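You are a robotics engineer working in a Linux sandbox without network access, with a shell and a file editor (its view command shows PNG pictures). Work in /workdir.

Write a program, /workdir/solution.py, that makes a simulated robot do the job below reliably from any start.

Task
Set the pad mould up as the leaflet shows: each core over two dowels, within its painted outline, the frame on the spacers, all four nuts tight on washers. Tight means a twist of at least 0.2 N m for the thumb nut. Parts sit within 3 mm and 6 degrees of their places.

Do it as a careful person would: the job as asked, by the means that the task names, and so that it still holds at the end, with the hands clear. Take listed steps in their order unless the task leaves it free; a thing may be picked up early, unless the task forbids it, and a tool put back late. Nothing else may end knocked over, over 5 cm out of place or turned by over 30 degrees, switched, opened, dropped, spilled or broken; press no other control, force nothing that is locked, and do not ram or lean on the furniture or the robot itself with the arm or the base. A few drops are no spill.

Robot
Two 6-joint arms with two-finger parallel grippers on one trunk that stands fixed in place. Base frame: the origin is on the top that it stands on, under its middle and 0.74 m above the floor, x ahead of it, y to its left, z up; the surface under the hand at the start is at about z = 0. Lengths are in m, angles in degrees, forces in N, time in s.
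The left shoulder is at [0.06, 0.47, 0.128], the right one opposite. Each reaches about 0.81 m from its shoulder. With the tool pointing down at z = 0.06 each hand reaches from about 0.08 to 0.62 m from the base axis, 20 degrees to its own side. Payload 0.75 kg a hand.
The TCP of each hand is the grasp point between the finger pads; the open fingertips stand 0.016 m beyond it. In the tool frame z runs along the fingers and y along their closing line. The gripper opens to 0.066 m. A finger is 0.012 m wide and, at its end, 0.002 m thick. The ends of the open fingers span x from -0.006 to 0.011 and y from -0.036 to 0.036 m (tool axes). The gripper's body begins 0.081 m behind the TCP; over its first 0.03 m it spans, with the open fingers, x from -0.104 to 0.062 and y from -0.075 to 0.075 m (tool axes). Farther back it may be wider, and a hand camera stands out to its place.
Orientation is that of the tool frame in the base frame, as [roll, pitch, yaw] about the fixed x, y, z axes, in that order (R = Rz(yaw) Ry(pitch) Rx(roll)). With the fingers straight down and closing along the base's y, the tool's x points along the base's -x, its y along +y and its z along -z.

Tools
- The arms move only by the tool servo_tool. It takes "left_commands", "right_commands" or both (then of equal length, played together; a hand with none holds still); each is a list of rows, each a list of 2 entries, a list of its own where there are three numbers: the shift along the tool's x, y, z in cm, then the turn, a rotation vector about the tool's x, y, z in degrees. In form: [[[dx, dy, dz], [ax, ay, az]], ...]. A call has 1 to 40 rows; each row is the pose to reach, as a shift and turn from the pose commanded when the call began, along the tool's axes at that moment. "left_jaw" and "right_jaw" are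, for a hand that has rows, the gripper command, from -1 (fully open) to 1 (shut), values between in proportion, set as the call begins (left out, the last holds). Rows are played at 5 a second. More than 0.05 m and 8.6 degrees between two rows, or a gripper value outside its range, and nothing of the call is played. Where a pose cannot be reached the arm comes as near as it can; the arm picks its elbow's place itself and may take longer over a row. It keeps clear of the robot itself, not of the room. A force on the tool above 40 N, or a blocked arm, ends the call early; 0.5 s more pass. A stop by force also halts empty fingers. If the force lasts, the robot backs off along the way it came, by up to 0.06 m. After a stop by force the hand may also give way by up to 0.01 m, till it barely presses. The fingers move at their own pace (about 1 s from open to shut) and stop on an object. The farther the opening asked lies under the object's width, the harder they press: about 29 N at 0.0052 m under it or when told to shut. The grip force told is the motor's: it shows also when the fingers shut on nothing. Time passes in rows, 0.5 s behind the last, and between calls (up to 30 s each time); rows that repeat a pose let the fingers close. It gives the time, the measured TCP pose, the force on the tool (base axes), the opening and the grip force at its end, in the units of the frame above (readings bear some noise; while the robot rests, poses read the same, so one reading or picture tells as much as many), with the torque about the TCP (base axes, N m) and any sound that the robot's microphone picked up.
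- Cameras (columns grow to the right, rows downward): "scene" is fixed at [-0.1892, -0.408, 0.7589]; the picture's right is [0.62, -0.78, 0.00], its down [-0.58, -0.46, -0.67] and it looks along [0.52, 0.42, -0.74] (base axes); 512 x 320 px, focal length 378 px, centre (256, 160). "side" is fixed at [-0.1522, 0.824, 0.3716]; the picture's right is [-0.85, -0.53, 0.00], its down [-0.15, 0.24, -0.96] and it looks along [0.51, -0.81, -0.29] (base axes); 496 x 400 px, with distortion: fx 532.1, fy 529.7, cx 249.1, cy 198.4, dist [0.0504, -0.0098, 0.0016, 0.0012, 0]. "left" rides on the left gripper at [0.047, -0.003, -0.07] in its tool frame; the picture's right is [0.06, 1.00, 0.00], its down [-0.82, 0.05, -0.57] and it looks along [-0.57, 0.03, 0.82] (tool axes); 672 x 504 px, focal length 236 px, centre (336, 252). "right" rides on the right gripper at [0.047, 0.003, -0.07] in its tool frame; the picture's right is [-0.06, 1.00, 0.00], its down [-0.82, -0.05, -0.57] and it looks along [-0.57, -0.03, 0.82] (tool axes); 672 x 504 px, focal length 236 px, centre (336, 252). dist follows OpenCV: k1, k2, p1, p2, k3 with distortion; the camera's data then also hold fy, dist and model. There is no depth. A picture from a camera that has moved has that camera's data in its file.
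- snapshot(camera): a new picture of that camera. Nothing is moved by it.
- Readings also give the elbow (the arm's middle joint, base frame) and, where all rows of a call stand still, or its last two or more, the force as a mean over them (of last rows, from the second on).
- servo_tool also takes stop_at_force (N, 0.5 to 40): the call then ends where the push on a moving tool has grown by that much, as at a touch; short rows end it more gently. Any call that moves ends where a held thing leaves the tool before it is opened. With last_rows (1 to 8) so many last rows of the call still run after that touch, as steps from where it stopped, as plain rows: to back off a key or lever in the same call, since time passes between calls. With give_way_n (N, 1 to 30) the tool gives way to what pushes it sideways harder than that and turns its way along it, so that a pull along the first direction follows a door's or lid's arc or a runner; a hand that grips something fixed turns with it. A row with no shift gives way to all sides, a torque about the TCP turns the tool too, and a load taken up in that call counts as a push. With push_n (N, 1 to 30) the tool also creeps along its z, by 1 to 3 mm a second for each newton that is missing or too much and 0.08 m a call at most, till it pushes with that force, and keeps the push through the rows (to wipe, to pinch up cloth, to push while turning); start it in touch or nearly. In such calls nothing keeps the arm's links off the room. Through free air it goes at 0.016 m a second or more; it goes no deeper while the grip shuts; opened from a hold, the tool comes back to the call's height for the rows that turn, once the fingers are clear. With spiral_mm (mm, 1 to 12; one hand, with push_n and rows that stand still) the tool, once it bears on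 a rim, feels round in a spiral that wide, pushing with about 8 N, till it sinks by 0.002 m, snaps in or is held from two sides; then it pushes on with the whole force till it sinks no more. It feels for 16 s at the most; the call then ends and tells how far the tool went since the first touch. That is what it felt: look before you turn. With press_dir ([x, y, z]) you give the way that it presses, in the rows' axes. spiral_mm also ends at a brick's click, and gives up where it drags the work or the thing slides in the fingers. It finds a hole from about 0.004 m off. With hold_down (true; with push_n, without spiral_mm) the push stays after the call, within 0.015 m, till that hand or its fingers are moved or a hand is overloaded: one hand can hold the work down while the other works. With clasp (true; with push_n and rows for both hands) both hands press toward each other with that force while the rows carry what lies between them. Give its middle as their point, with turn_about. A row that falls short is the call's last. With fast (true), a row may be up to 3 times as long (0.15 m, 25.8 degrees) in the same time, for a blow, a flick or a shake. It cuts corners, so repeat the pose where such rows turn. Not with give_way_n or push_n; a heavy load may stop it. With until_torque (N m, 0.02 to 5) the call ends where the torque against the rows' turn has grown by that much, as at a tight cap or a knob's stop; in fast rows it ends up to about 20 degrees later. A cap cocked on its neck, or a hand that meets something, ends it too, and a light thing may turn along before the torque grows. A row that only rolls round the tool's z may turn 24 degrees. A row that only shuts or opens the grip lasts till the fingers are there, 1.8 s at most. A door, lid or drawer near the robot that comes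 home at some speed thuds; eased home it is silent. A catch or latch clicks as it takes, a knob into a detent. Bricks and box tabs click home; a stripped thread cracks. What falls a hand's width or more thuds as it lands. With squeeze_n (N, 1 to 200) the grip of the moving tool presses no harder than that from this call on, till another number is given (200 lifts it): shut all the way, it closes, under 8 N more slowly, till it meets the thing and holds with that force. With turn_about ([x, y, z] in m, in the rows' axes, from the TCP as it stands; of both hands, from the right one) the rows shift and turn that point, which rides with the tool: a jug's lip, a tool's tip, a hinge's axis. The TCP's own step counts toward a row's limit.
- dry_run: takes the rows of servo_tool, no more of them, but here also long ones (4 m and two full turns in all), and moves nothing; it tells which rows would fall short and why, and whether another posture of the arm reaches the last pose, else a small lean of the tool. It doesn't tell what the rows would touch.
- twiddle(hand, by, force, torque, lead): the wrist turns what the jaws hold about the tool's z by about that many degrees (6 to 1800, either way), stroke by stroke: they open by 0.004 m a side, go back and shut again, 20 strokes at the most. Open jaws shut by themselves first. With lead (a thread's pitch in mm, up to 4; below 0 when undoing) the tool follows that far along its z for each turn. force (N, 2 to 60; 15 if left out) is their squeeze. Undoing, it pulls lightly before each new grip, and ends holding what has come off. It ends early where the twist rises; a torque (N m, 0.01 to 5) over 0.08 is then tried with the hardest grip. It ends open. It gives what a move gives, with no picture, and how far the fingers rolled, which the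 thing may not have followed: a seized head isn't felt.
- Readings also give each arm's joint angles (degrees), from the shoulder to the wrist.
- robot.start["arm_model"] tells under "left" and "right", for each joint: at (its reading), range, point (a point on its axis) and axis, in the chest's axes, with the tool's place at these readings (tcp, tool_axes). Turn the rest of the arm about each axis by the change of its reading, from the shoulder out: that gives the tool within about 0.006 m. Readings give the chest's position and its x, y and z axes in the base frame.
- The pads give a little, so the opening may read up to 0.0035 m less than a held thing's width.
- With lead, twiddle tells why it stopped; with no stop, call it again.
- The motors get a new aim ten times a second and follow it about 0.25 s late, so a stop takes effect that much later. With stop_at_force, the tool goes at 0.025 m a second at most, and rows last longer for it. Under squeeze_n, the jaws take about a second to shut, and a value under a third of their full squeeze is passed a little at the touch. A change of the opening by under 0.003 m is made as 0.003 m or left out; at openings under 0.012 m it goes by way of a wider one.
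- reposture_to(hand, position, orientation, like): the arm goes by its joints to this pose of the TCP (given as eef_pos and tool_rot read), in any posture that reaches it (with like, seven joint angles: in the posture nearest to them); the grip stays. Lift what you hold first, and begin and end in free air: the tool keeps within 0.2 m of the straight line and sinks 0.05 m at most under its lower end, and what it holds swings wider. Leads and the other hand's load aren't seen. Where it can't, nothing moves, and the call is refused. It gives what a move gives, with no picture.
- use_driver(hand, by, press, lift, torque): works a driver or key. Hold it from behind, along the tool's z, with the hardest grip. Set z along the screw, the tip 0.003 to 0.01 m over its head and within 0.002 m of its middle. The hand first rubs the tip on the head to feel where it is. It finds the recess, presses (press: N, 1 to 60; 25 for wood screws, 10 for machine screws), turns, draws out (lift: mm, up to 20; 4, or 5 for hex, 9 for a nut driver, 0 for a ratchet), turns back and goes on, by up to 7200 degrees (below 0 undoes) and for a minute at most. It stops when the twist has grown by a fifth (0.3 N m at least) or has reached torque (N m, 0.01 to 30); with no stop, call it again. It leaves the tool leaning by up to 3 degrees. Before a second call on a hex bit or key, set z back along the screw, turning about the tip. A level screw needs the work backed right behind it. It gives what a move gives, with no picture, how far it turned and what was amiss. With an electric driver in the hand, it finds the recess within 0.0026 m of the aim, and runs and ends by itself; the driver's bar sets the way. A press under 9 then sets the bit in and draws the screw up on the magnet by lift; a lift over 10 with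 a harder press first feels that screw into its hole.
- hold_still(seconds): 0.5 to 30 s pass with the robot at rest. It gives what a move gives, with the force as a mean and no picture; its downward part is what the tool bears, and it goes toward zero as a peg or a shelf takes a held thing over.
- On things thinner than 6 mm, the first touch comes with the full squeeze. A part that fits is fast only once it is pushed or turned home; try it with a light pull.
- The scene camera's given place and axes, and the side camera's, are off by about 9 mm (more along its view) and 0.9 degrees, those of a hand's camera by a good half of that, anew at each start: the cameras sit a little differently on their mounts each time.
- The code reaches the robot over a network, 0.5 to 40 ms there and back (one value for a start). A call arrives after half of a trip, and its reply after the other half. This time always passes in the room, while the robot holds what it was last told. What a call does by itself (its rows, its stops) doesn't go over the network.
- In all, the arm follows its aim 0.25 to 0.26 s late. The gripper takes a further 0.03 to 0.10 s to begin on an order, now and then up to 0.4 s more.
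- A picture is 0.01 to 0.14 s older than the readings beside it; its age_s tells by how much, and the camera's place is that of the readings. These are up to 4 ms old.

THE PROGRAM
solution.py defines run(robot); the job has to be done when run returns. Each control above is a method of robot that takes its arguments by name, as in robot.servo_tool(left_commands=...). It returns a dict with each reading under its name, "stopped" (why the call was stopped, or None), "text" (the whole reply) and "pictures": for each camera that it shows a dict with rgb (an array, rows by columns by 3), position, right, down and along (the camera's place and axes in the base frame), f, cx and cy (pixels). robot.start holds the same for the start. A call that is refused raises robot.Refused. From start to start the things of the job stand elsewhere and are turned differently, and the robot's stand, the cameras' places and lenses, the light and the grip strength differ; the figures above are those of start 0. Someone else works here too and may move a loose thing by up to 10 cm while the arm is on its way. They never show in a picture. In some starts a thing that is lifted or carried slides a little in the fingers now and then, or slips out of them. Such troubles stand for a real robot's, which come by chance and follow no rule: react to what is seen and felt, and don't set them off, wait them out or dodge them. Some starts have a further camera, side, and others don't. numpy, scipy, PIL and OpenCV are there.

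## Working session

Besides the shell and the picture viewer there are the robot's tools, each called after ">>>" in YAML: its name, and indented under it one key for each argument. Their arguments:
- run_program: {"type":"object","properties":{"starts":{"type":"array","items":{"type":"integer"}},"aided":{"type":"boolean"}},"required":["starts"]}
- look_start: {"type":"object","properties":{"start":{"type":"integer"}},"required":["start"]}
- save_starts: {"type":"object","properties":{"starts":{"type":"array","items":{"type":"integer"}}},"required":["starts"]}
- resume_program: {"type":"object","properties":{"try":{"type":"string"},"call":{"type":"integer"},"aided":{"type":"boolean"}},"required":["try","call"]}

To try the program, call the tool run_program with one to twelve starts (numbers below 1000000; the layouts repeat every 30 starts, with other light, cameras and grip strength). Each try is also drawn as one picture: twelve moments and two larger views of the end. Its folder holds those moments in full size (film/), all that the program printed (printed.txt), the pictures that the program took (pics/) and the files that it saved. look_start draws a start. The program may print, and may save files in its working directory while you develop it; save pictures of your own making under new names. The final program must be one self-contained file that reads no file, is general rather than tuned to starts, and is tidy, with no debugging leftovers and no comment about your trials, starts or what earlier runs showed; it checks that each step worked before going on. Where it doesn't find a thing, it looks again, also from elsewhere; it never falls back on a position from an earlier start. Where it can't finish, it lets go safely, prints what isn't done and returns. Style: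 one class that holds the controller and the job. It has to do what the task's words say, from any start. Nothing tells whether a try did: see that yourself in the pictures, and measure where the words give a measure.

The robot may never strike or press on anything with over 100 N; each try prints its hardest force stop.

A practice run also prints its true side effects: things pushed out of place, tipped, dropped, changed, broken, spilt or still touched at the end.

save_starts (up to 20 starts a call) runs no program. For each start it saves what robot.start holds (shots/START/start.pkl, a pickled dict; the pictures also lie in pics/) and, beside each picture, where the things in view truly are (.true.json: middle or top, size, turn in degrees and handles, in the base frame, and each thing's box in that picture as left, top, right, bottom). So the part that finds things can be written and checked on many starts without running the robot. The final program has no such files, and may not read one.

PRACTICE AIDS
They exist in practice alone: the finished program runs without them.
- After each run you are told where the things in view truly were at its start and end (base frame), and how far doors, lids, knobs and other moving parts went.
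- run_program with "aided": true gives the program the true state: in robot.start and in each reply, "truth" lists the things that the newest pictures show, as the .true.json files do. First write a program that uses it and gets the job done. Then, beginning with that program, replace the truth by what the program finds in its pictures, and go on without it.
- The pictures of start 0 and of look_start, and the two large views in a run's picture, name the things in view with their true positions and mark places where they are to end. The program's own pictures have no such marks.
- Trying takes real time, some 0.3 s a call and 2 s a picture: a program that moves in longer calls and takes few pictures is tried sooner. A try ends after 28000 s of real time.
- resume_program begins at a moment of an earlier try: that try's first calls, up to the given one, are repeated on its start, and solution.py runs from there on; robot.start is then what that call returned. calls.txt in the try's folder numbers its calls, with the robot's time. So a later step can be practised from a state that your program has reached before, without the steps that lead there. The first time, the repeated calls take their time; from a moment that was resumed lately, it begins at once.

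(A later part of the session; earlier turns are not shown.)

View /workdir/v/leaflet.png

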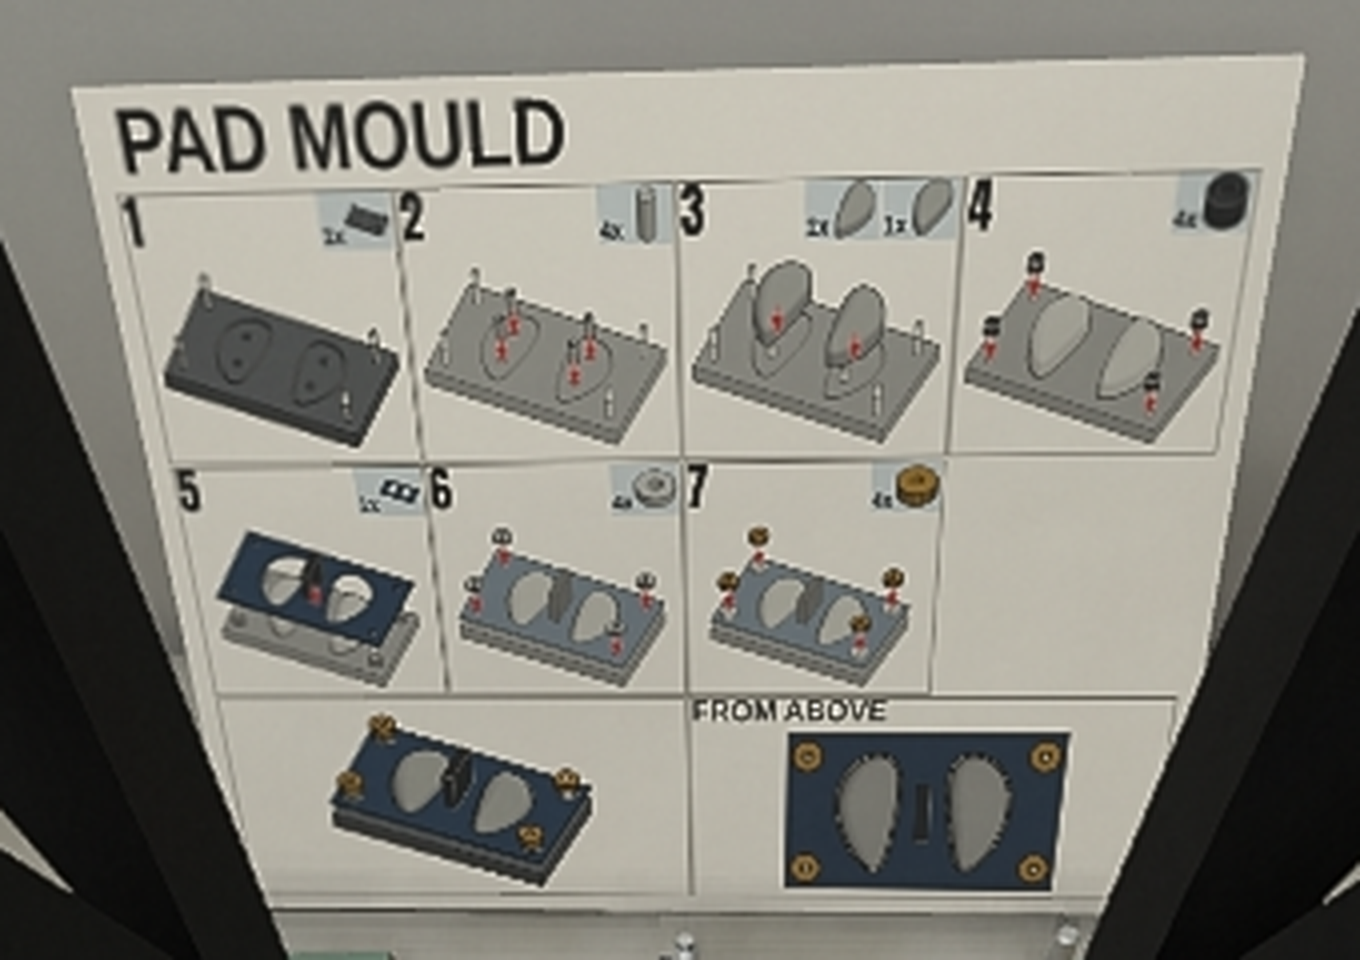

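View /workdir/v/s0.png

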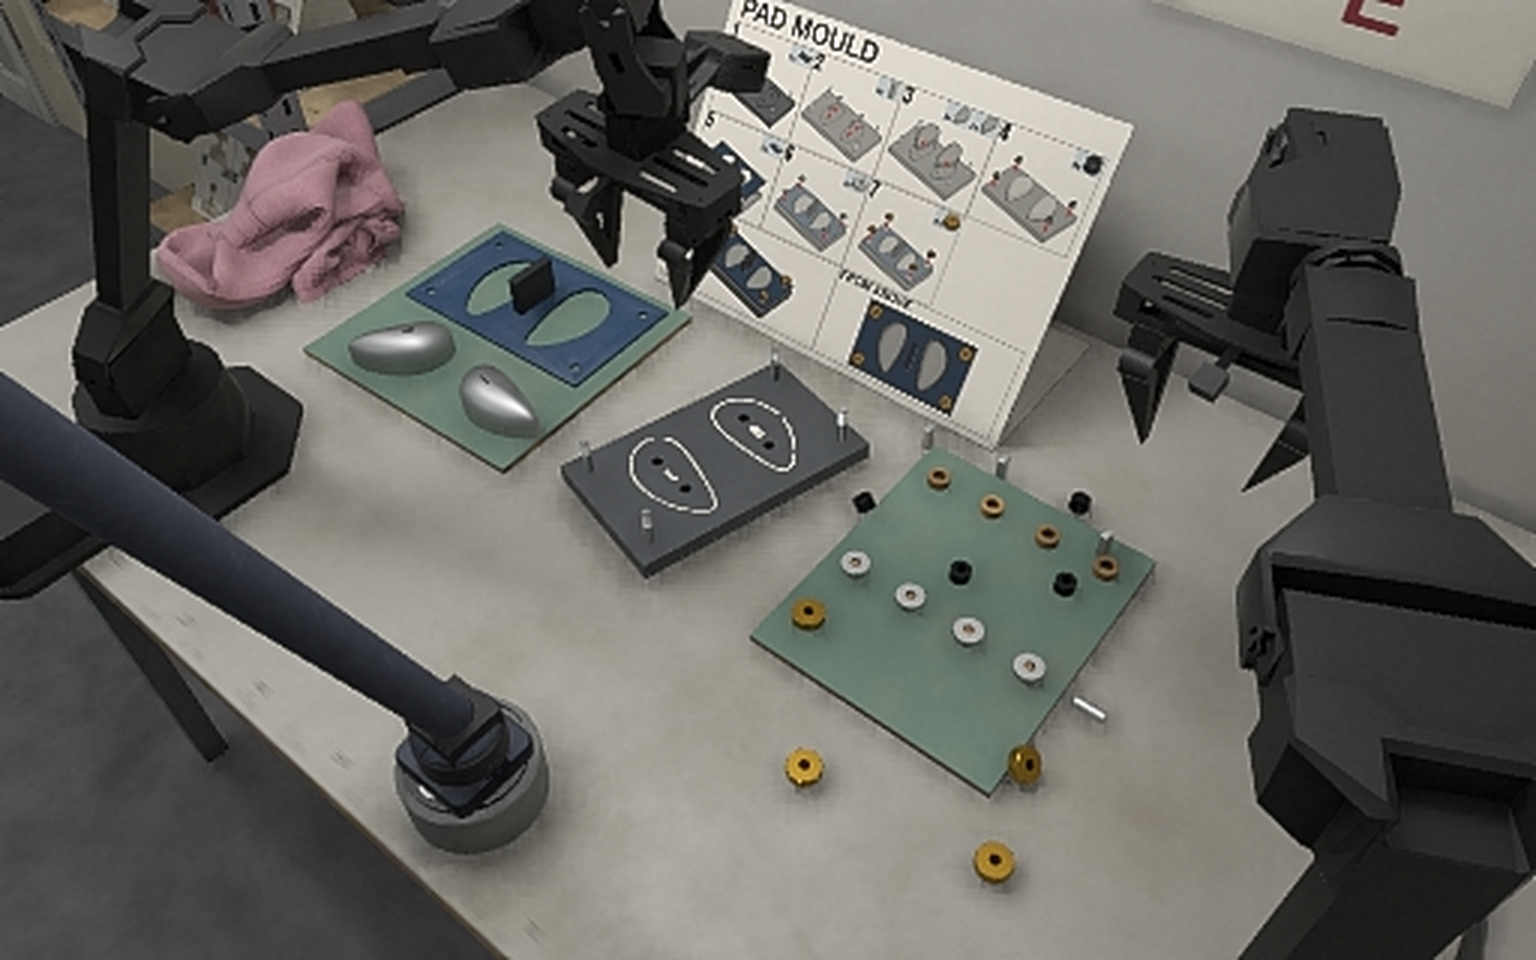

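View /workdir/v/l0.png

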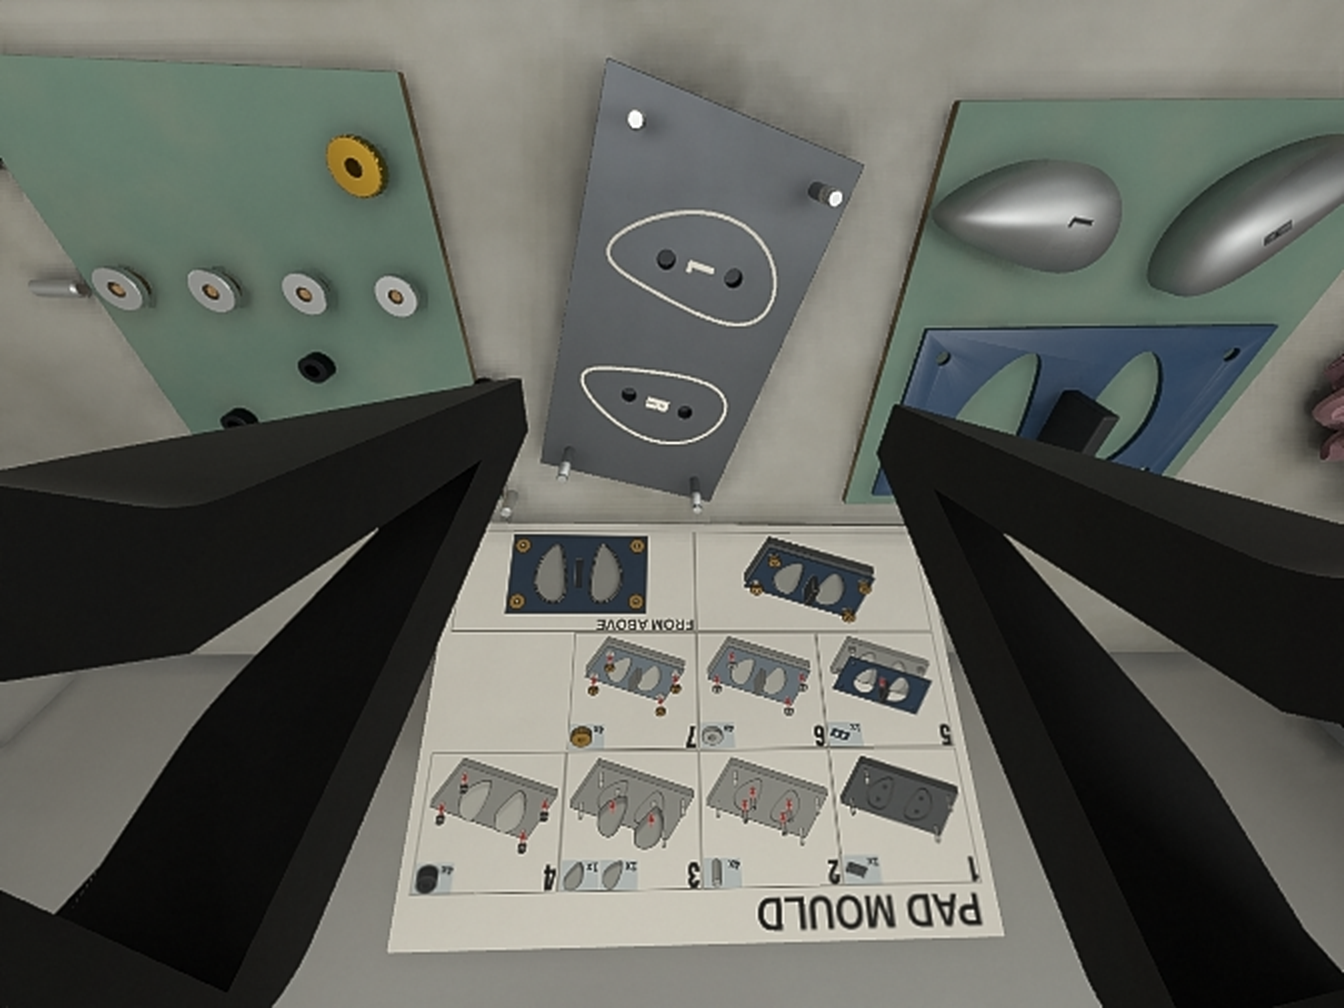

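```bash
cd /workdir; python3 -c "
import pickle, numpy as np, cv2, json
from PIL import Image
for g in range(5):
    ims=[]
    for s in range(g*6,g*6+6):
        d=pickle.load(open(f'shots/{s}/start.pkl','rb'))
        im=d['pictures']['scene']['rgb'].copy()
        im=cv2.resize(im,(768,480),interpolation=cv2.INTER_CUBIC)
        cv2.putText(im,str(s),(5,25),0,1,(255,0,0),2)
        ims.append(im)
    Image.fromarray(np.vstack([np.hstack(ims[i:i+2]) for i in (0,2,4)])).save(f'v/sc{g}.png')
for s in range(30):
    d=pickle.load(open(f'shots/{s}/start.pkl','rb'))
    th={}
    for c in d['pictures']:
        for t in json.load(open(f'shots/{s}/pics/000_{c}.true.json'))['things']:
            th[(t['name'],tuple(t['centre']))]=t
    print('---',s,{c:(p['rgb'].shape[:2],p['f']) for c,p in d['pictures'].items()}, d['left_eef_pos'],d['right_eef_pos'],d['chest position'])
    for n in ['mould base','left pad core','right pad core','clamp frame']:
        for k,t in th.items():
            if k[0]==n: print('  ',n,t['centre'],t['yaw'],t['tilt'],t['size'],end=';')
    print()
"

```

```text
--- 0 {'scene': ((320, 512), 378.5), 'right': ((504, 672), 236.2), 'left': ((504, 672), 236.2), 'side': ((400, 496), 532.1)} [0.2784, 0.0754, 0.2694] [0.3835, -0.3069, 0.2441] [-0.0001, 0.0, 0.128]
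   mould base [0.347, 0.07, 0.029] -15.0 0 [0.24, 0.14, 0.057];   left pad core [0.27, 0.271, 0.026] -7.0 0 [0.051, 0.1, 0.036];   right pad core [0.263, 0.403, 0.026] -132.0 0 [0.051, 0.1, 0.036];   clamp frame [0.403, 0.362, 0.032] -88.0 0 [0.24, 0.14, 0.047];
--- 1 {'scene': ((320, 512), 409.8), 'right': ((504, 672), 236.2), 'left': ((504, 672), 236.2), 'side': ((400, 496), 485.9)} [0.3494, 0.0418, 0.2137] [0.2869, -0.2073, 0.2781] [-0.0001, 0.0001, 0.128]
   mould base [0.343, 0.107, 0.029] -97.0 0 [0.24, 0.14, 0.057];   left pad core [0.269, 0.327, 0.026] -180.0 0 [0.051, 0.1, 0.036];   right pad core [0.229, 0.494, 0.026] -100.0 0 [0.051, 0.1, 0.036];   clamp frame [0.484, 0.443, 0.032] -15.0 0 [0.24, 0.14, 0.047];
--- 2 {'scene': ((320, 512), 424.8), 'right': ((504, 672), 236.2), 'left': ((504, 672), 236.2), 'side': ((400, 496), 529.0)} [0.2874, 0.0107, 0.2142] [0.3193, -0.336, 0.2861] [-0.0001, -0.0, 0.1279]
   mould base [0.251, 0.097, 0.029] -87.0 0 [0.24, 0.14, 0.057];   left pad core [0.286, 0.319, 0.026] 175.0 0 [0.051, 0.1, 0.036];   right pad core [0.277, 0.476, 0.026] 13.0 0 [0.051, 0.1, 0.036];   clamp frame [0.407, 0.395, 0.032] -90.0 0 [0.24, 0.14, 0.047];
--- 3 {'scene': ((320, 512), 439.6), 'right': ((504, 672), 236.2), 'left': ((504, 672), 236.2), 'side': ((400, 496), 532.1)} [0.35, 0.0385, 0.2139] [0.3306, -0.3105, 0.2531] [-0.0, -0.0001, 0.1279]
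   mould base [0.277, 0.097, 0.029] -40.0 0 [0.24, 0.14, 0.057];   left pad core [0.202, 0.317, 0.026] -32.0 0 [0.051, 0.1, 0.036];   right pad core [0.221, 0.454, 0.026] 0.0 0 [0.051, 0.1, 0.036];   clamp frame [0.359, 0.386, 0.032] -90.0 0 [0.24, 0.14, 0.047];
--- 4 {'scene': ((320, 512), 439.6), 'right': ((504, 672), 236.2), 'left': ((504, 672), 236.2), 'side': ((400, 496), 491.2)} [0.344, 0.0812, 0.2439] [0.2859, -0.2091, 0.2823] [-0.0002, 0.0, 0.1279]
   mould base [0.297, 0.099, 0.029] -74.0 0 [0.24, 0.14, 0.057];   left pad core [0.219, 0.327, 0.026] -180.0 0 [0.051, 0.1, 0.036];   right pad core [0.24, 0.468, 0.026] 179.0 0 [0.051, 0.1, 0.036];   clamp frame [0.357, 0.395, 0.032] -90.0 0 [0.24, 0.14, 0.047];
--- 5 {'scene': ((320, 512), 330.9), 'right': ((504, 672), 236.2), 'left': ((504, 672), 236.2), 'side': ((400, 496), 476.1)} [0.3952, 0.4698, 0.2455] [0.3307, -0.354, 0.2527] [0.0, 0.0002, 0.1279]
   mould base [0.244, 0.013, 0.029] 167.0 0 [0.24, 0.14, 0.057];   left pad core [0.276, 0.219, 0.026] -178.0 0 [0.051, 0.1, 0.036];   right pad core [0.245, 0.381, 0.026] -107.0 0 [0.051, 0.1, 0.036];   clamp frame [0.411, 0.292, 0.032] -88.0 0 [0.24, 0.14, 0.047];
--- 6 {'scene': ((320, 512), 439.6), 'right': ((504, 672), 236.2), 'left': ((504, 672), 236.2), 'side': ((400, 496), 492.0)} [0.2865, 0.0184, 0.2134] [0.2916, -0.2005, 0.287] [-0.0001, -0.0001, 0.128]
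   mould base [0.369, 0.09, 0.029] 96.0 0 [0.24, 0.14, 0.057];   left pad core [0.241, 0.32, 0.026] 176.0 0 [0.051, 0.1, 0.036];   right pad core [0.238, 0.459, 0.026] 10.0 0 [0.051, 0.1, 0.036];   clamp frame [0.443, 0.422, 0.032] 168.0 0 [0.24, 0.14, 0.047];
--- 7 {'scene': ((320, 512), 376.1), 'right': ((504, 672), 236.2), 'left': ((504, 672), 236.2), 'side': ((400, 496), 532.1)} [0.2874, 0.0048, 0.2127] [0.3018, -0.2909, 0.3261] [-0.0001, -0.0, 0.1283]
   mould base [0.234, 0.088, 0.029] -84.0 0 [0.24, 0.14, 0.057];   left pad core [0.204, 0.283, 0.026] 2.0 0 [0.051, 0.1, 0.036];   right pad core [0.221, 0.456, 0.026] -2.0 0 [0.051, 0.1, 0.036];   clamp frame [0.357, 0.385, 0.032] -92.0 0 [0.24, 0.14, 0.047];
--- 8 {'scene': ((320, 512), 397.8), 'right': ((504, 672), 236.2), 'left': ((504, 672), 236.2), 'side': ((400, 496), 447.7)} [0.3437, 0.0755, 0.2142] [0.3728, -0.326, 0.2168] [0.0001, -0.0001, 0.128]
   mould base [0.345, 0.101, 0.029] 20.0 0 [0.24, 0.14, 0.057];   left pad core [0.23, 0.291, 0.026] -73.0 0 [0.051, 0.1, 0.036];   right pad core [0.24, 0.431, 0.026] -116.0 0 [0.051, 0.1, 0.036];   clamp frame [0.41, 0.375, 0.032] -90.0 0 [0.24, 0.14, 0.047];
--- 9 {'scene': ((320, 512), 392.8), 'right': ((504, 672), 236.2), 'left': ((504, 672), 236.2), 'side': ((400, 496), 445.7)} [0.3421, 0.0831, 0.2142] [0.372, -0.3052, 0.2425] [-0.0, 0.0, 0.128]
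   mould base [0.325, 0.104, 0.029] -39.0 0 [0.24, 0.14, 0.057];   left pad core [0.246, 0.325, 0.026] -18.0 0 [0.051, 0.1, 0.036];   right pad core [0.27, 0.48, 0.026] -132.0 0 [0.051, 0.1, 0.036];   clamp frame [0.407, 0.395, 0.032] -90.0 0 [0.24, 0.14, 0.047];
--- 10 {'scene': ((320, 512), 359.0), 'right': ((504, 672), 236.2), 'left': ((504, 672), 236.2), 'side': ((400, 496), 479.9)} [0.3431, 0.0798, 0.2144] [0.3058, -0.176, 0.2398] [0.0, 0.0001, 0.1281]
   mould base [0.321, 0.122, 0.029] -167.0 0 [0.24, 0.14, 0.057];   left pad core [0.268, 0.325, 0.026] -179.0 0 [0.051, 0.1, 0.036];   right pad core [0.258, 0.444, 0.026] 106.0 0 [0.051, 0.1, 0.036];   clamp frame [0.405, 0.395, 0.032] -89.0 0 [0.24, 0.14, 0.047];
--- 11 {'scene': ((320, 512), 426.5), 'right': ((504, 672), 236.2), 'left': ((504, 672), 236.2), 'side': ((400, 496), 532.1)} [0.3466, 0.0595, 0.2126] [0.3091, -0.3235, 0.2495] [-0.0, -0.0002, 0.1279]
   mould base [0.29, 0.107, 0.029] -93.0 0 [0.24, 0.14, 0.057];   left pad core [0.262, 0.292, 0.026] -94.0 0 [0.051, 0.1, 0.036];   right pad core [0.261, 0.49, 0.026] 135.0 0 [0.051, 0.1, 0.036];   clamp frame [0.415, 0.407, 0.032] -89.0 0 [0.24, 0.14, 0.047];
--- 12 {'scene': ((320, 512), 420.9), 'right': ((504, 672), 236.2), 'left': ((504, 672), 236.2), 'side': ((400, 496), 532.1)} [0.2874, 0.0277, 0.2601] [0.3617, -0.2083, 0.2159] [0.0, -0.0, 0.1279]
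   mould base [0.244, 0.103, 0.029] -162.0 0 [0.24, 0.14, 0.057];   left pad core [0.274, 0.313, 0.026] -180.0 0 [0.051, 0.1, 0.036];   right pad core [0.236, 0.437, 0.026] -173.0 0 [0.051, 0.1, 0.036];   clamp frame [0.412, 0.381, 0.032] -90.0 0 [0.24, 0.14, 0.047];
--- 13 {'scene': ((320, 512), 419.2), 'right': ((504, 672), 236.2), 'left': ((504, 672), 236.2), 'side': ((400, 496), 507.6)} [0.2869, 0.0078, 0.214] [0.2901, -0.3593, 0.3417] [-0.0001, 0.0001, 0.1279]
   mould base [0.243, 0.038, 0.029] -109.0 0 [0.24, 0.14, 0.057];   left pad core [0.264, 0.229, 0.026] -87.0 0 [0.051, 0.1, 0.036];   right pad core [0.248, 0.32, 0.026] -109.0 0 [0.051, 0.1, 0.036];   clamp frame [0.407, 0.345, 0.032] -90.0 0 [0.24, 0.14, 0.047];
--- 14 {'scene': ((320, 512), 420.3), 'right': ((504, 672), 236.2), 'left': ((504, 672), 236.2), 'side': ((400, 496), 502.9)} [0.349, 0.0458, 0.2139] [0.3416, -0.2394, 0.2167] [0.0001, 0.0001, 0.128]
   mould base [0.293, 0.112, 0.029] 19.0 0 [0.24, 0.14, 0.057];   left pad core [0.269, 0.327, 0.026] -180.0 0 [0.051, 0.1, 0.036];   right pad core [0.244, 0.472, 0.026] 132.0 0 [0.051, 0.1, 0.036];   clamp frame [0.407, 0.395, 0.032] -90.0 0 [0.24, 0.14, 0.047];
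--- 15 {'scene': ((320, 512), 362.1), 'right': ((504, 672), 236.2), 'left': ((504, 672), 236.2), 'side': ((400, 496), 532.1)} [0.349, 0.0468, 0.2122] [0.3475, -0.2308, 0.2154] [-0.0, 0.0, 0.128]
   mould base [0.285, 0.089, 0.029] -91.0 0 [0.24, 0.14, 0.057];   left pad core [0.269, 0.327, 0.026] -180.0 0 [0.051, 0.1, 0.036];   right pad core [0.241, 0.431, 0.026] -82.0 0 [0.051, 0.1, 0.036];   clamp frame [0.407, 0.395, 0.032] -90.0 0 [0.24, 0.14, 0.047];
--- 16 {'scene': ((320, 512), 398.8), 'right': ((504, 672), 236.2), 'left': ((504, 672), 236.2), 'side': ((400, 496), 502.8)} [0.3509, 0.0322, 0.2137] [0.3138, -0.2766, 0.3109] [-0.0001, -0.0, 0.1279]
   mould base [0.332, 0.063, 0.029] 15.0 0 [0.24, 0.14, 0.057];   left pad core [0.266, 0.265, 0.026] 99.0 0 [0.051, 0.1, 0.036];   right pad core [0.257, 0.402, 0.026] 56.0 0 [0.051, 0.1, 0.036];   clamp frame [0.41, 0.356, 0.032] -88.0 0 [0.24, 0.14, 0.047];
--- 17 {'scene': ((320, 512), 439.6), 'right': ((504, 672), 236.2), 'left': ((504, 672), 236.2), 'side': ((400, 496), 532.1)} [0.3509, 0.0297, 0.2139] [0.292, -0.3003, 0.3358] [-0.0002, 0.0002, 0.128]
   mould base [0.241, 0.073, 0.029] -172.0 0 [0.24, 0.14, 0.057];   left pad core [0.261, 0.294, 0.026] -127.0 0 [0.051, 0.1, 0.036];   right pad core [0.248, 0.49, 0.026] -111.0 0 [0.051, 0.1, 0.036];   clamp frame [0.474, 0.435, 0.032] 7.0 0 [0.24, 0.14, 0.047];
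--- 18 {'scene': ((320, 512), 390.1), 'right': ((504, 672), 236.2), 'left': ((504, 672), 236.2), 'side': ((400, 496), 475.2)} [0.3495, 0.0428, 0.2136] [0.4118, -0.2929, 0.2161] [0.0001, 0.0001, 0.128]
   mould base [0.315, 0.115, 0.029] -151.0 0 [0.24, 0.14, 0.057];   left pad core [0.276, 0.328, 0.026] -177.0 0 [0.051, 0.1, 0.036];   right pad core [0.269, 0.463, 0.026] 3.0 0 [0.051, 0.1, 0.036];   clamp frame [0.41, 0.403, 0.032] -87.0 0 [0.24, 0.14, 0.047];
--- 19 {'scene': ((320, 512), 406.4), 'right': ((504, 672), 236.2), 'left': ((504, 672), 236.2), 'side': ((400, 496), 489.8)} [0.2871, 0.0163, 0.2138] [0.3327, -0.3646, 0.3209] [0.0001, 0.0, 0.1282]
   mould base [0.307, 0.047, 0.029] 10.0 0 [0.24, 0.14, 0.057];   left pad core [0.261, 0.308, 0.026] 128.0 0 [0.051, 0.1, 0.036];   right pad core [0.228, 0.479, 0.026] -128.0 0 [0.051, 0.1, 0.036];   clamp frame [0.404, 0.395, 0.032] -86.0 0 [0.24, 0.14, 0.047];
--- 20 {'scene': ((320, 512), 403.1), 'right': ((504, 672), 236.2), 'left': ((504, 672), 236.2), 'side': ((400, 496), 523.0)} [0.3478, 0.0562, 0.2138] [0.3122, -0.2776, 0.2655] [0.0002, -0.0001, 0.1278]
   mould base [0.356, 0.093, 0.029] 123.0 0 [0.24, 0.14, 0.057];   left pad core [0.267, 0.332, 0.026] 177.0 0 [0.051, 0.1, 0.036];   right pad core [0.231, 0.446, 0.026] -64.0 0 [0.051, 0.1, 0.036];   clamp frame [0.408, 0.393, 0.032] -93.0 0 [0.24, 0.14, 0.047];
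--- 21 {'scene': ((320, 512), 355.0), 'right': ((504, 672), 236.2), 'left': ((504, 672), 236.2), 'side': ((400, 496), 496.2)} [0.3488, 0.0467, 0.214] [0.305, -0.2868, 0.3184] [-0.0, -0.0, 0.1279]
   mould base [0.346, 0.063, 0.029] 12.0 0 [0.24, 0.14, 0.057];   left pad core [0.268, 0.318, 0.026] 178.0 0 [0.051, 0.1, 0.036];   right pad core [0.251, 0.485, 0.026] -76.0 0 [0.051, 0.1, 0.036];   clamp frame [0.408, 0.382, 0.032] -92.0 0 [0.24, 0.14, 0.047];
--- 22 {'scene': ((320, 512), 400.7), 'right': ((504, 672), 236.2), 'left': ((504, 672), 236.2), 'side': ((400, 496), 491.9)} [0.3519, 0.026, 0.2083] [0.3574, -0.3395, 0.2883] [0.0, -0.0001, 0.128]
   mould base [0.196, 0.097, 0.029] 165.0 0 [0.24, 0.14, 0.057];   left pad core [0.177, 0.311, 0.026] -64.0 0 [0.051, 0.1, 0.036];   right pad core [0.216, 0.457, 0.026] 1.0 0 [0.051, 0.1, 0.036];   clamp frame [0.408, 0.454, 0.032] -6.0 0 [0.24, 0.14, 0.047];
--- 23 {'scene': ((320, 512), 364.9), 'right': ((504, 672), 236.2), 'left': ((504, 672), 236.2), 'side': ((400, 496), 532.1)} [0.2865, 0.0183, 0.2141] [0.3656, -0.3882, 0.2642] [0.0, 0.0001, 0.1279]
   mould base [0.23, 0.093, 0.029] 52.0 0 [0.24, 0.14, 0.057];   left pad core [0.238, 0.312, 0.026] -171.0 0 [0.051, 0.1, 0.036];   right pad core [0.221, 0.485, 0.026] -133.0 0 [0.051, 0.1, 0.036];   clamp frame [0.357, 0.395, 0.032] -90.0 0 [0.24, 0.14, 0.047];
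--- 24 {'scene': ((320, 512), 391.7), 'right': ((504, 672), 236.2), 'left': ((504, 672), 236.2), 'side': ((400, 496), 532.1)} [0.3457, 0.0686, 0.2399] [0.3285, -0.2587, 0.2711] [0.0001, -0.0001, 0.1281]
   mould base [0.28, 0.114, 0.029] 17.0 0 [0.24, 0.14, 0.057];   left pad core [0.264, 0.289, 0.026] 18.0 0 [0.051, 0.1, 0.036];   right pad core [0.239, 0.455, 0.026] 110.0 0 [0.051, 0.1, 0.036];   clamp frame [0.468, 0.415, 0.032] 11.0 0 [0.24, 0.14, 0.047];
--- 25 {'scene': ((320, 512), 377.7), 'right': ((504, 672), 236.2), 'left': ((504, 672), 236.2), 'side': ((400, 496), 444.1)} [0.287, -0.0012, 0.2138] [0.3859, -0.4392, 0.2952] [-0.0001, 0.0, 0.128]
   mould base [0.268, 0.086, 0.029] -1.0 0 [0.24, 0.14, 0.057];   left pad core [0.265, 0.28, 0.026] 179.0 0 [0.051, 0.1, 0.036];   right pad core [0.236, 0.406, 0.026] -140.0 0 [0.051, 0.1, 0.036];   clamp frame [0.406, 0.32, 0.032] 95.0 0 [0.24, 0.14, 0.047];
--- 26 {'scene': ((320, 512), 439.6), 'right': ((504, 672), 236.2), 'left': ((504, 672), 236.2), 'side': ((400, 496), 486.6)} [0.349, 0.0471, 0.2134] [0.2923, -0.3001, 0.346] [0.0002, -0.0001, 0.1279]
   mould base [0.265, 0.123, 0.029] -159.0 0 [0.24, 0.14, 0.057];   left pad core [0.261, 0.306, 0.026] 97.0 0 [0.051, 0.1, 0.036];   right pad core [0.256, 0.443, 0.026] 165.0 0 [0.051, 0.1, 0.036];   clamp frame [0.488, 0.417, 0.032] 11.0 0 [0.24, 0.14, 0.047];
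--- 27 {'scene': ((320, 512), 439.6), 'right': ((504, 672), 236.2), 'left': ((504, 672), 236.2), 'side': ((400, 496), 532.1)} [0.2838, 0.0494, 0.2594] [0.3346, -0.2508, 0.2614] [0.0001, -0.0002, 0.128]
   mould base [0.368, 0.115, 0.029] -1.0 0 [0.24, 0.14, 0.057];   left pad core [0.265, 0.304, 0.026] -7.0 0 [0.051, 0.1, 0.036];   right pad core [0.252, 0.459, 0.026] 147.0 0 [0.051, 0.1, 0.036];   clamp frame [0.412, 0.409, 0.032] -89.0 0 [0.24, 0.14, 0.047];
--- 28 {'scene': ((320, 512), 342.6), 'right': ((504, 672), 236.2), 'left': ((504, 672), 236.2), 'side': ((400, 496), 532.1)} [0.3442, 0.0737, 0.2141] [0.2852, -0.2099, 0.2953] [-0.0001, -0.0001, 0.128]
   mould base [0.344, 0.081, 0.029] -105.0 0 [0.24, 0.14, 0.057];   left pad core [0.235, 0.308, 0.026] -37.0 0 [0.051, 0.1, 0.036];   right pad core [0.249, 0.479, 0.026] 96.0 0 [0.051, 0.1, 0.036];   clamp frame [0.415, 0.372, 0.032] -91.0 0 [0.24, 0.14, 0.047];
--- 29 {'scene': ((320, 512), 393.9), 'right': ((504, 672), 236.2), 'left': ((504, 672), 236.2), 'side': ((400, 496), 462.7)} [0.3487, 0.0516, 0.2128] [0.359, -0.3375, 0.2757] [-0.0, -0.0001, 0.1281]
   mould base [0.3, 0.098, 0.029] -82.0 0 [0.24, 0.14, 0.057];   left pad core [0.256, 0.298, 0.026] 53.0 0 [0.051, 0.1, 0.036];   right pad core [0.269, 0.463, 0.026] 0.0 0 [0.051, 0.1, 0.036];   clamp frame [0.407, 0.395, 0.032] -90.0 0 [0.24, 0.14, 0.047];
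```

View /workdir/v/sc0.png

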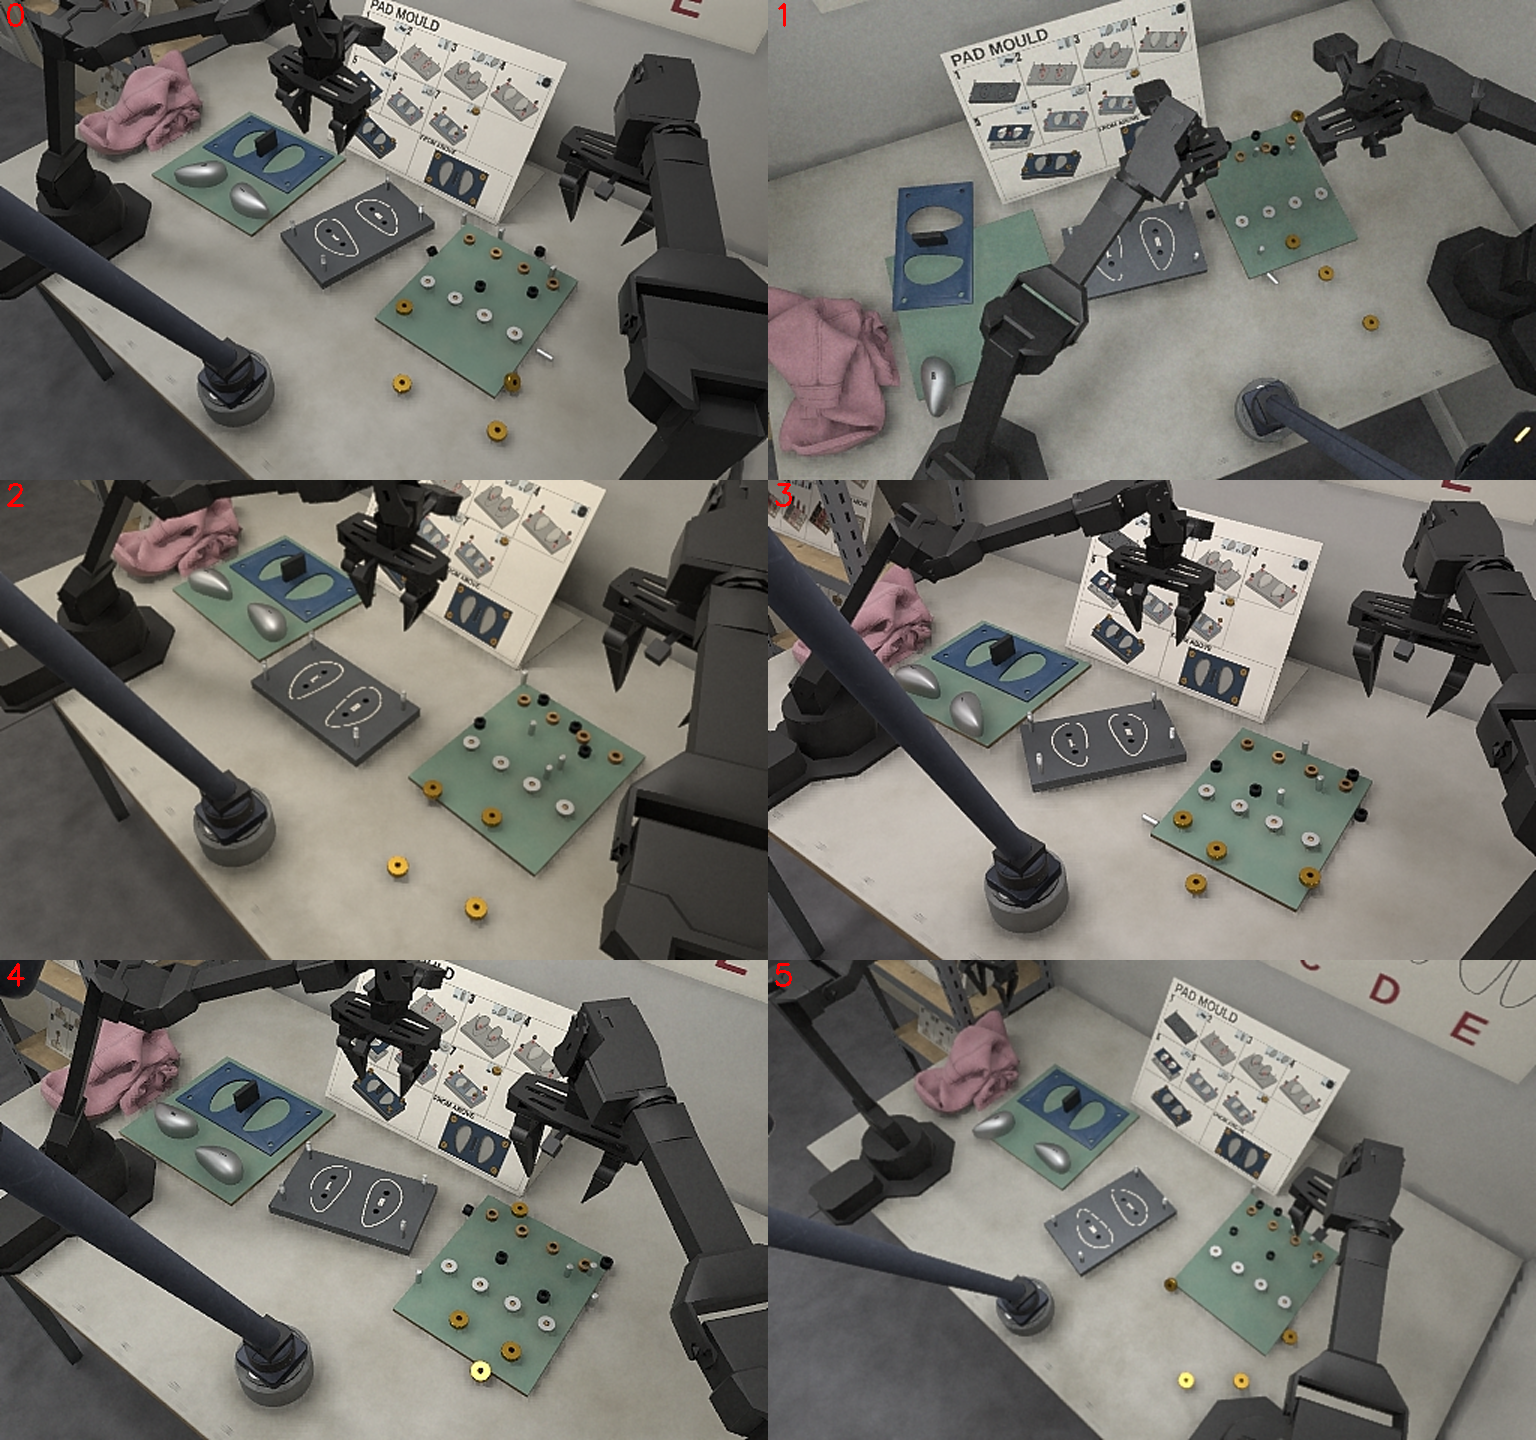

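```bash
cd /workdir; cat > lst.py <<'E'
import pickle, numpy as np, json,sys
names=set()
for s in range(30):
    d=pickle.load(open(f'shots/{s}/start.pkl','rb'))
    th={}
    for c in d['pictures']:
        for t in json.load(open(f'shots/{s}/pics/000_{c}.true.json'))['things']:
            th[(t['name'],tuple(t['centre']))]=t; names.add((t['name'],tuple(t['size'])))
    print(s,end=' ')
    for n in ['dowel pin','spacer sleeve','thick washer','thumb nut']:
        l=[t for k,t in th.items() if k[0]==n]
        if n=='thick washer': l=[t for t in l if t['tilt']>0 or t['centre'][2]!=0.018] or l[:1]
        print(n[:2].upper(),' '.join('%d,%d,%d%s'%(t['centre'][0]*1000,t['centre'][1]*1000,t['centre'][2]*1000,('/%d'%t['tilt'] if t['tilt'] else '')) for t in l),end=' | ')
    print()
print(names)
E
python3 lst.py
```

```text
0 DO 489,-63,14 467,-250,22 328,-312,5/90 497,-136,14 | SP 390,-62,10/34 372,-170,14 508,-209,8/90 415,-243,14 | TH 323,-99,18 | TH  | 
1 DO 206,-110,5/90 258,-107,22 445,-182,22 425,-248,22 | SP 361,-53,8/90 483,-200,14 481,-138,14 440,-221,14 | TH 323,-99,18 | TH  | 
2 DO 393,-232,22 415,-163,22 365,-229,22 494,-87,22 | SP 373,-99,14 440,-240,14 469,-204,14 482,-135,14 | TH 331,-118,18 | TH  | 
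3 DO 191,-56,5/90 376,-230,22 320,-194,22 436,-180,22 | SP 330,-83,14 366,-299,6 318,-156,14 427,-262,14 | TH 273,-99,18 | TH  | 
4 DO 394,-273,22 229,-74,22 371,-246,22 352,-297,14 | SP 391,-61,8/90 337,-153,14 314,-236,14 424,-285,14 | TH 273,-99,18 | TH  | 
5 DO 427,-362,22 465,-289,22 499,-171,14 467,-332,22 | SP 387,-199,14 390,-287,14 475,-204,14 486,-243,14 | TH 323,-199,18 | TH  | 
6 DO 418,-170,22 477,-175,22 478,-56,5/90 355,-154,22 | SP 405,-85,14 445,-289,14 468,-105,14 269,-83,14 | TH 323,-99,18 | TH  | 
7 DO 456,-187,5/90 302,-203,22 436,-214,22 424,-83,22 | SP 379,-28,6 433,-267,14 449,-154,10/34 369,-177,14 | TH 273,-99,18 | TH  | 
8 DO 393,-197,22 455,-177,22 307,-60,14 485,-140,22 | SP 409,-54,8/90 435,-269,14 372,-256,14 508,-285,8/90 | TH 323,-99,18 | TH  | 
9 DO 417,-228,22 390,-266,22 404,-298,14 500,-75,5/90 | SP 421,-127,14 363,-233,14 399,-179,14 486,-194,14 | TH 319,-92,18 | TH  | 
10 DO 498,-62,14 292,-53,5/90 478,-260,22 468,-190,22 | SP 393,-5,6 387,-153,14 211,-81,9/34 484,-160,14 | TH 323,-99,18 | TH  | 
11 DO 473,-288,22 355,-251,22 418,-147,22 463,-172,22 | SP 311,-49,6 394,-298,10/42 421,-181,14 460,-130,14 | TH 323,-99,18 | TH  | 
12 DO 453,-238,22 425,-264,22 451,-100,22 398,-156,22 | SP 389,-126,14 458,-52,8/90 386,-232,14 422,-195,14 | TH 323,-99,18 | TH  | 
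13 DO 479,-252,22 422,-325,22 478,-209,22 481,-113,14 | SP 360,-159,14 267,-196,14 486,-166,14 243,-125,14 | TH 323,-149,18 | TH  | 
14 DO 426,-244,22 399,-297,14 222,-133,22 392,-209,22 | SP 371,-49,8/90 206,-73,8/90 505,-242,8/90 506,-184,8/90 | TH 323,-99,18 | TH  | 
15 DO 479,-272,22 355,-208,22 487,-79,22 288,-130,22 | SP 413,-142,14 309,-60,9/30 241,-143,14 396,-281,14 | TH 323,-99,18 | TH  | 
16 DO 457,-236,22 468,-267,22 356,-271,22 | SP 413,-84,14 389,-190,14 420,-236,14 469,-176,14 | TH 323,-99,18 | TH 272,-63,11/46 | 
17 DO 411,-225,22 411,-262,22 221,-61,14 292,-146,22 | SP 436,-10,6 429,-158,14 489,-206,14 468,-54,8/90 | TH 323,-99,18 | TH  | 
18 DO 418,-240,22 402,-164,22 443,-304,5/90 384,-191,22 | SP 439,-41,6 420,-201,14 500,-243,8/90 357,-248,14 | TH 323,-99,18 | TH  | 
19 DO 508,-275,5/90 497,-184,14 504,-102,9/81 402,-206,22 | SP 363,-89,14 440,-278,14 481,-145,14 287,-86,14 | TH 323,-99,18 | TH  | 
20 DO 380,-300,14 504,-269,5/90 477,-96,22 465,-300,14 | SP 366,-85,14 282,-143,14 383,-188,14 487,-192,14 | TH 323,-99,18 | TH  | 
21 DO 475,-230,22 485,-125,22 273,-98,22 357,-284,22 | SP 387,-99,14 362,-174,14 404,-151,14 363,-251,14 | TH 323,-99,18 | TH  | 
22 DO 209,-112,22 349,-257,22 447,-265,14 380,-237,22 | SP 275,-35,6 433,-186,14 173,-119,14 180,-52,8/90 | TH 273,-99,18 | TH  | 
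23 DO 354,-275,22 426,-209,22 409,-49,5/90 424,-134,22 | SP 311,-72,14 431,-262,14 214,-129,14 439,-101,14 | TH 273,-99,18 | TH  | 
24 DO 468,-264,22 248,-144,22 370,-267,22 481,-237,22 | SP 444,-6,6 412,-256,14 361,-184,14 404,-298,10/35 | TH 323,-99,18 | TH  | 
25 DO 272,-111,14 487,-133,22 468,-286,22 507,-199,5/90 | SP 380,-70,6 487,-349,10/31 471,-236,14 464,-164,14 | TH 323,-149,18 | TH  | 
26 DO 378,-299,14 474,-105,22 498,-197,14 450,-304,5/90 | SP 311,-50,6 487,-301,8/90 499,-56,8/90 421,-167,14 | TH 323,-99,18 | TH  | 
27 DO 504,-144,5/90 226,-110,22 307,-62,14 474,-100,22 | SP 389,-45,6 502,-296,8/90 422,-171,14 402,-227,14 | TH 323,-99,18 | TH  | 
28 DO 500,-146,14 409,-215,22 387,-180,22 420,-287,22 | SP 420,-99,14 481,-239,14 455,-284,14 389,-148,14 | TH 323,-99,18 | TH  | 
29 DO 416,-184,22 426,-252,22 357,-307,5/90 504,-88,5/90 | SP 418,-22,6 365,-241,14 460,-83,14 446,-300,8/90 | TH 323,-99,18 | TH  | 
{('left pad core', (0.051, 0.1, 0.036)), ('dowel pin', (0.01, 0.01, 0.027)), ('right pad core', (0.051, 0.1, 0.036)), ('mould base', (0.24, 0.14, 0.057)), ('spacer sleeve', (0.017, 0.017, 0.012)), ('thick washer', (0.023, 0.023, 0.006)), ('thumb nut', (0.026, 0.026, 0.014)), ('clamp frame', (0.24, 0.14, 0.047))}
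```

View /workdir/v/r0.png

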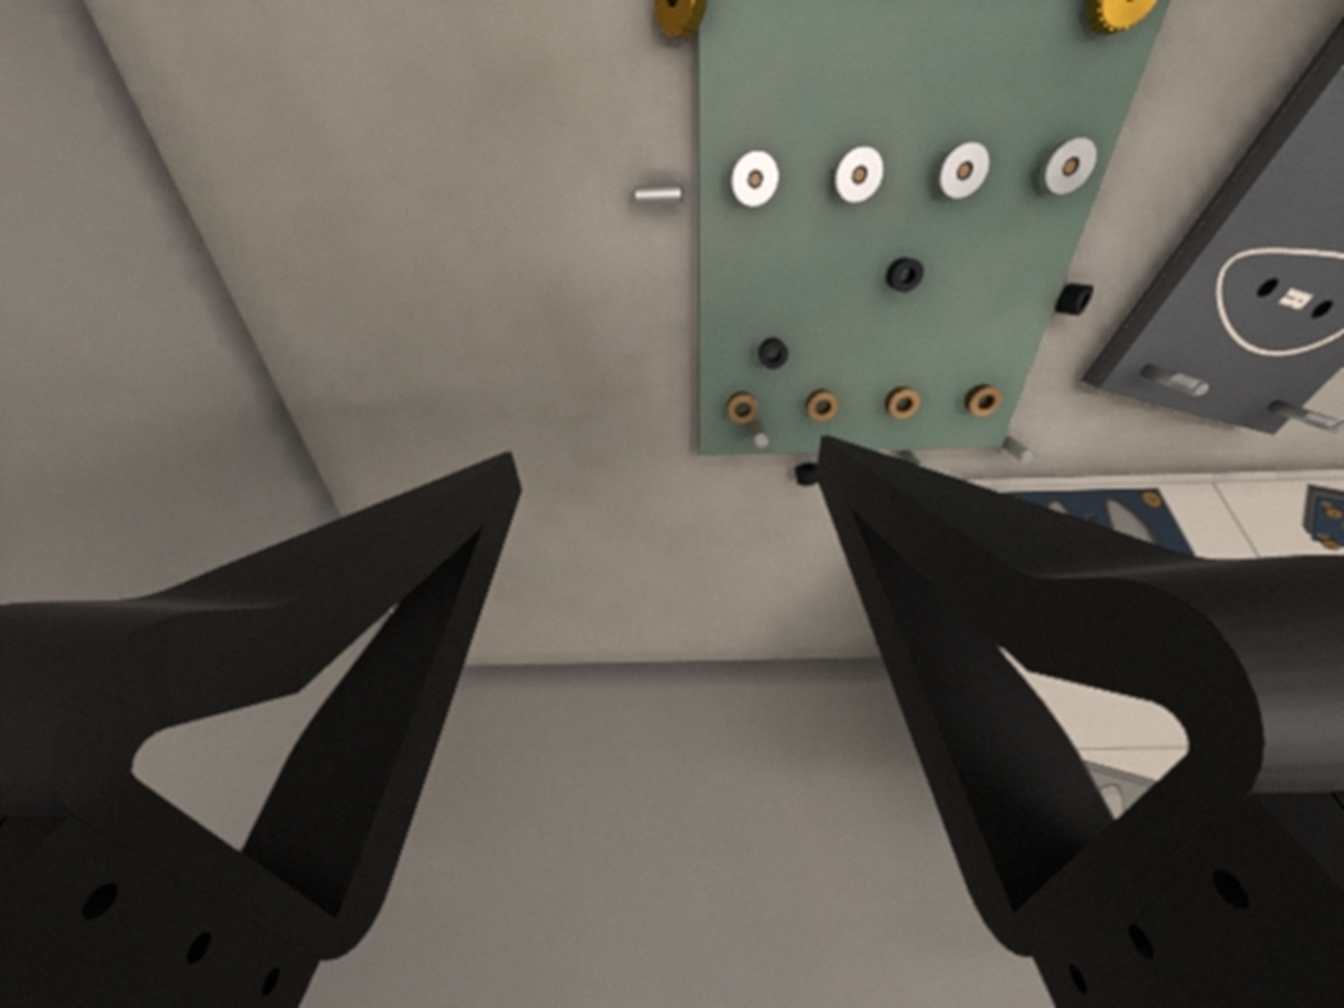

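```bash
cd /workdir; cat > solution.py <<'E'
import time, os, sys, pickle
import numpy as np
def run(robot):
    print(os.getcwd(), os.listdir('.'), sys.version, os.cpu_count())
    print([a for a in dir(robot) if not a.startswith('_')])
    try: print(os.listdir('/workdir'))
    except Exception as e: print(e)
    t=time.time()
    r=robot.servo_tool(right_commands=[[[0,0,2*i],[0,0,0]] for i in range(1,5)],right_jaw=1)
    print(time.time()-t, r['text'], list(r), list(r['pictures']))
    t=time.time()
    r=robot.snapshot(camera='right')
    print(time.time()-t, r['text'], list(r), list(r['pictures']))
    t=time.time()
    r=robot.servo_tool(left_commands=[[[0,0,1*i],[0,0,0]] for i in range(1,5)],left_jaw=1)
    print(time.time()-t, r['text'], list(r), list(r['pictures']))
    r=robot.snapshot(camera='left')
    t=time.time()
    r=robot.hold_still(seconds=1)
    print(time.time()-t, r['text'], list(r), list(r['pictures']))
    t=time.time()
    r=robot.dry_run(left_commands=[[[0,0,1*i],[0,0,0]] for i in range(1,5)])
    print(time.time()-t, r['text'], list(r))
    t=time.time()
    r=robot.dry_run(left_commands=[[[-50,0,1*i],[0,0,0]] for i in range(1,2)])
    print(time.time()-t, r['text'], list(r))
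    print(r.get('truth'))
E
```

```text
(no output)
```

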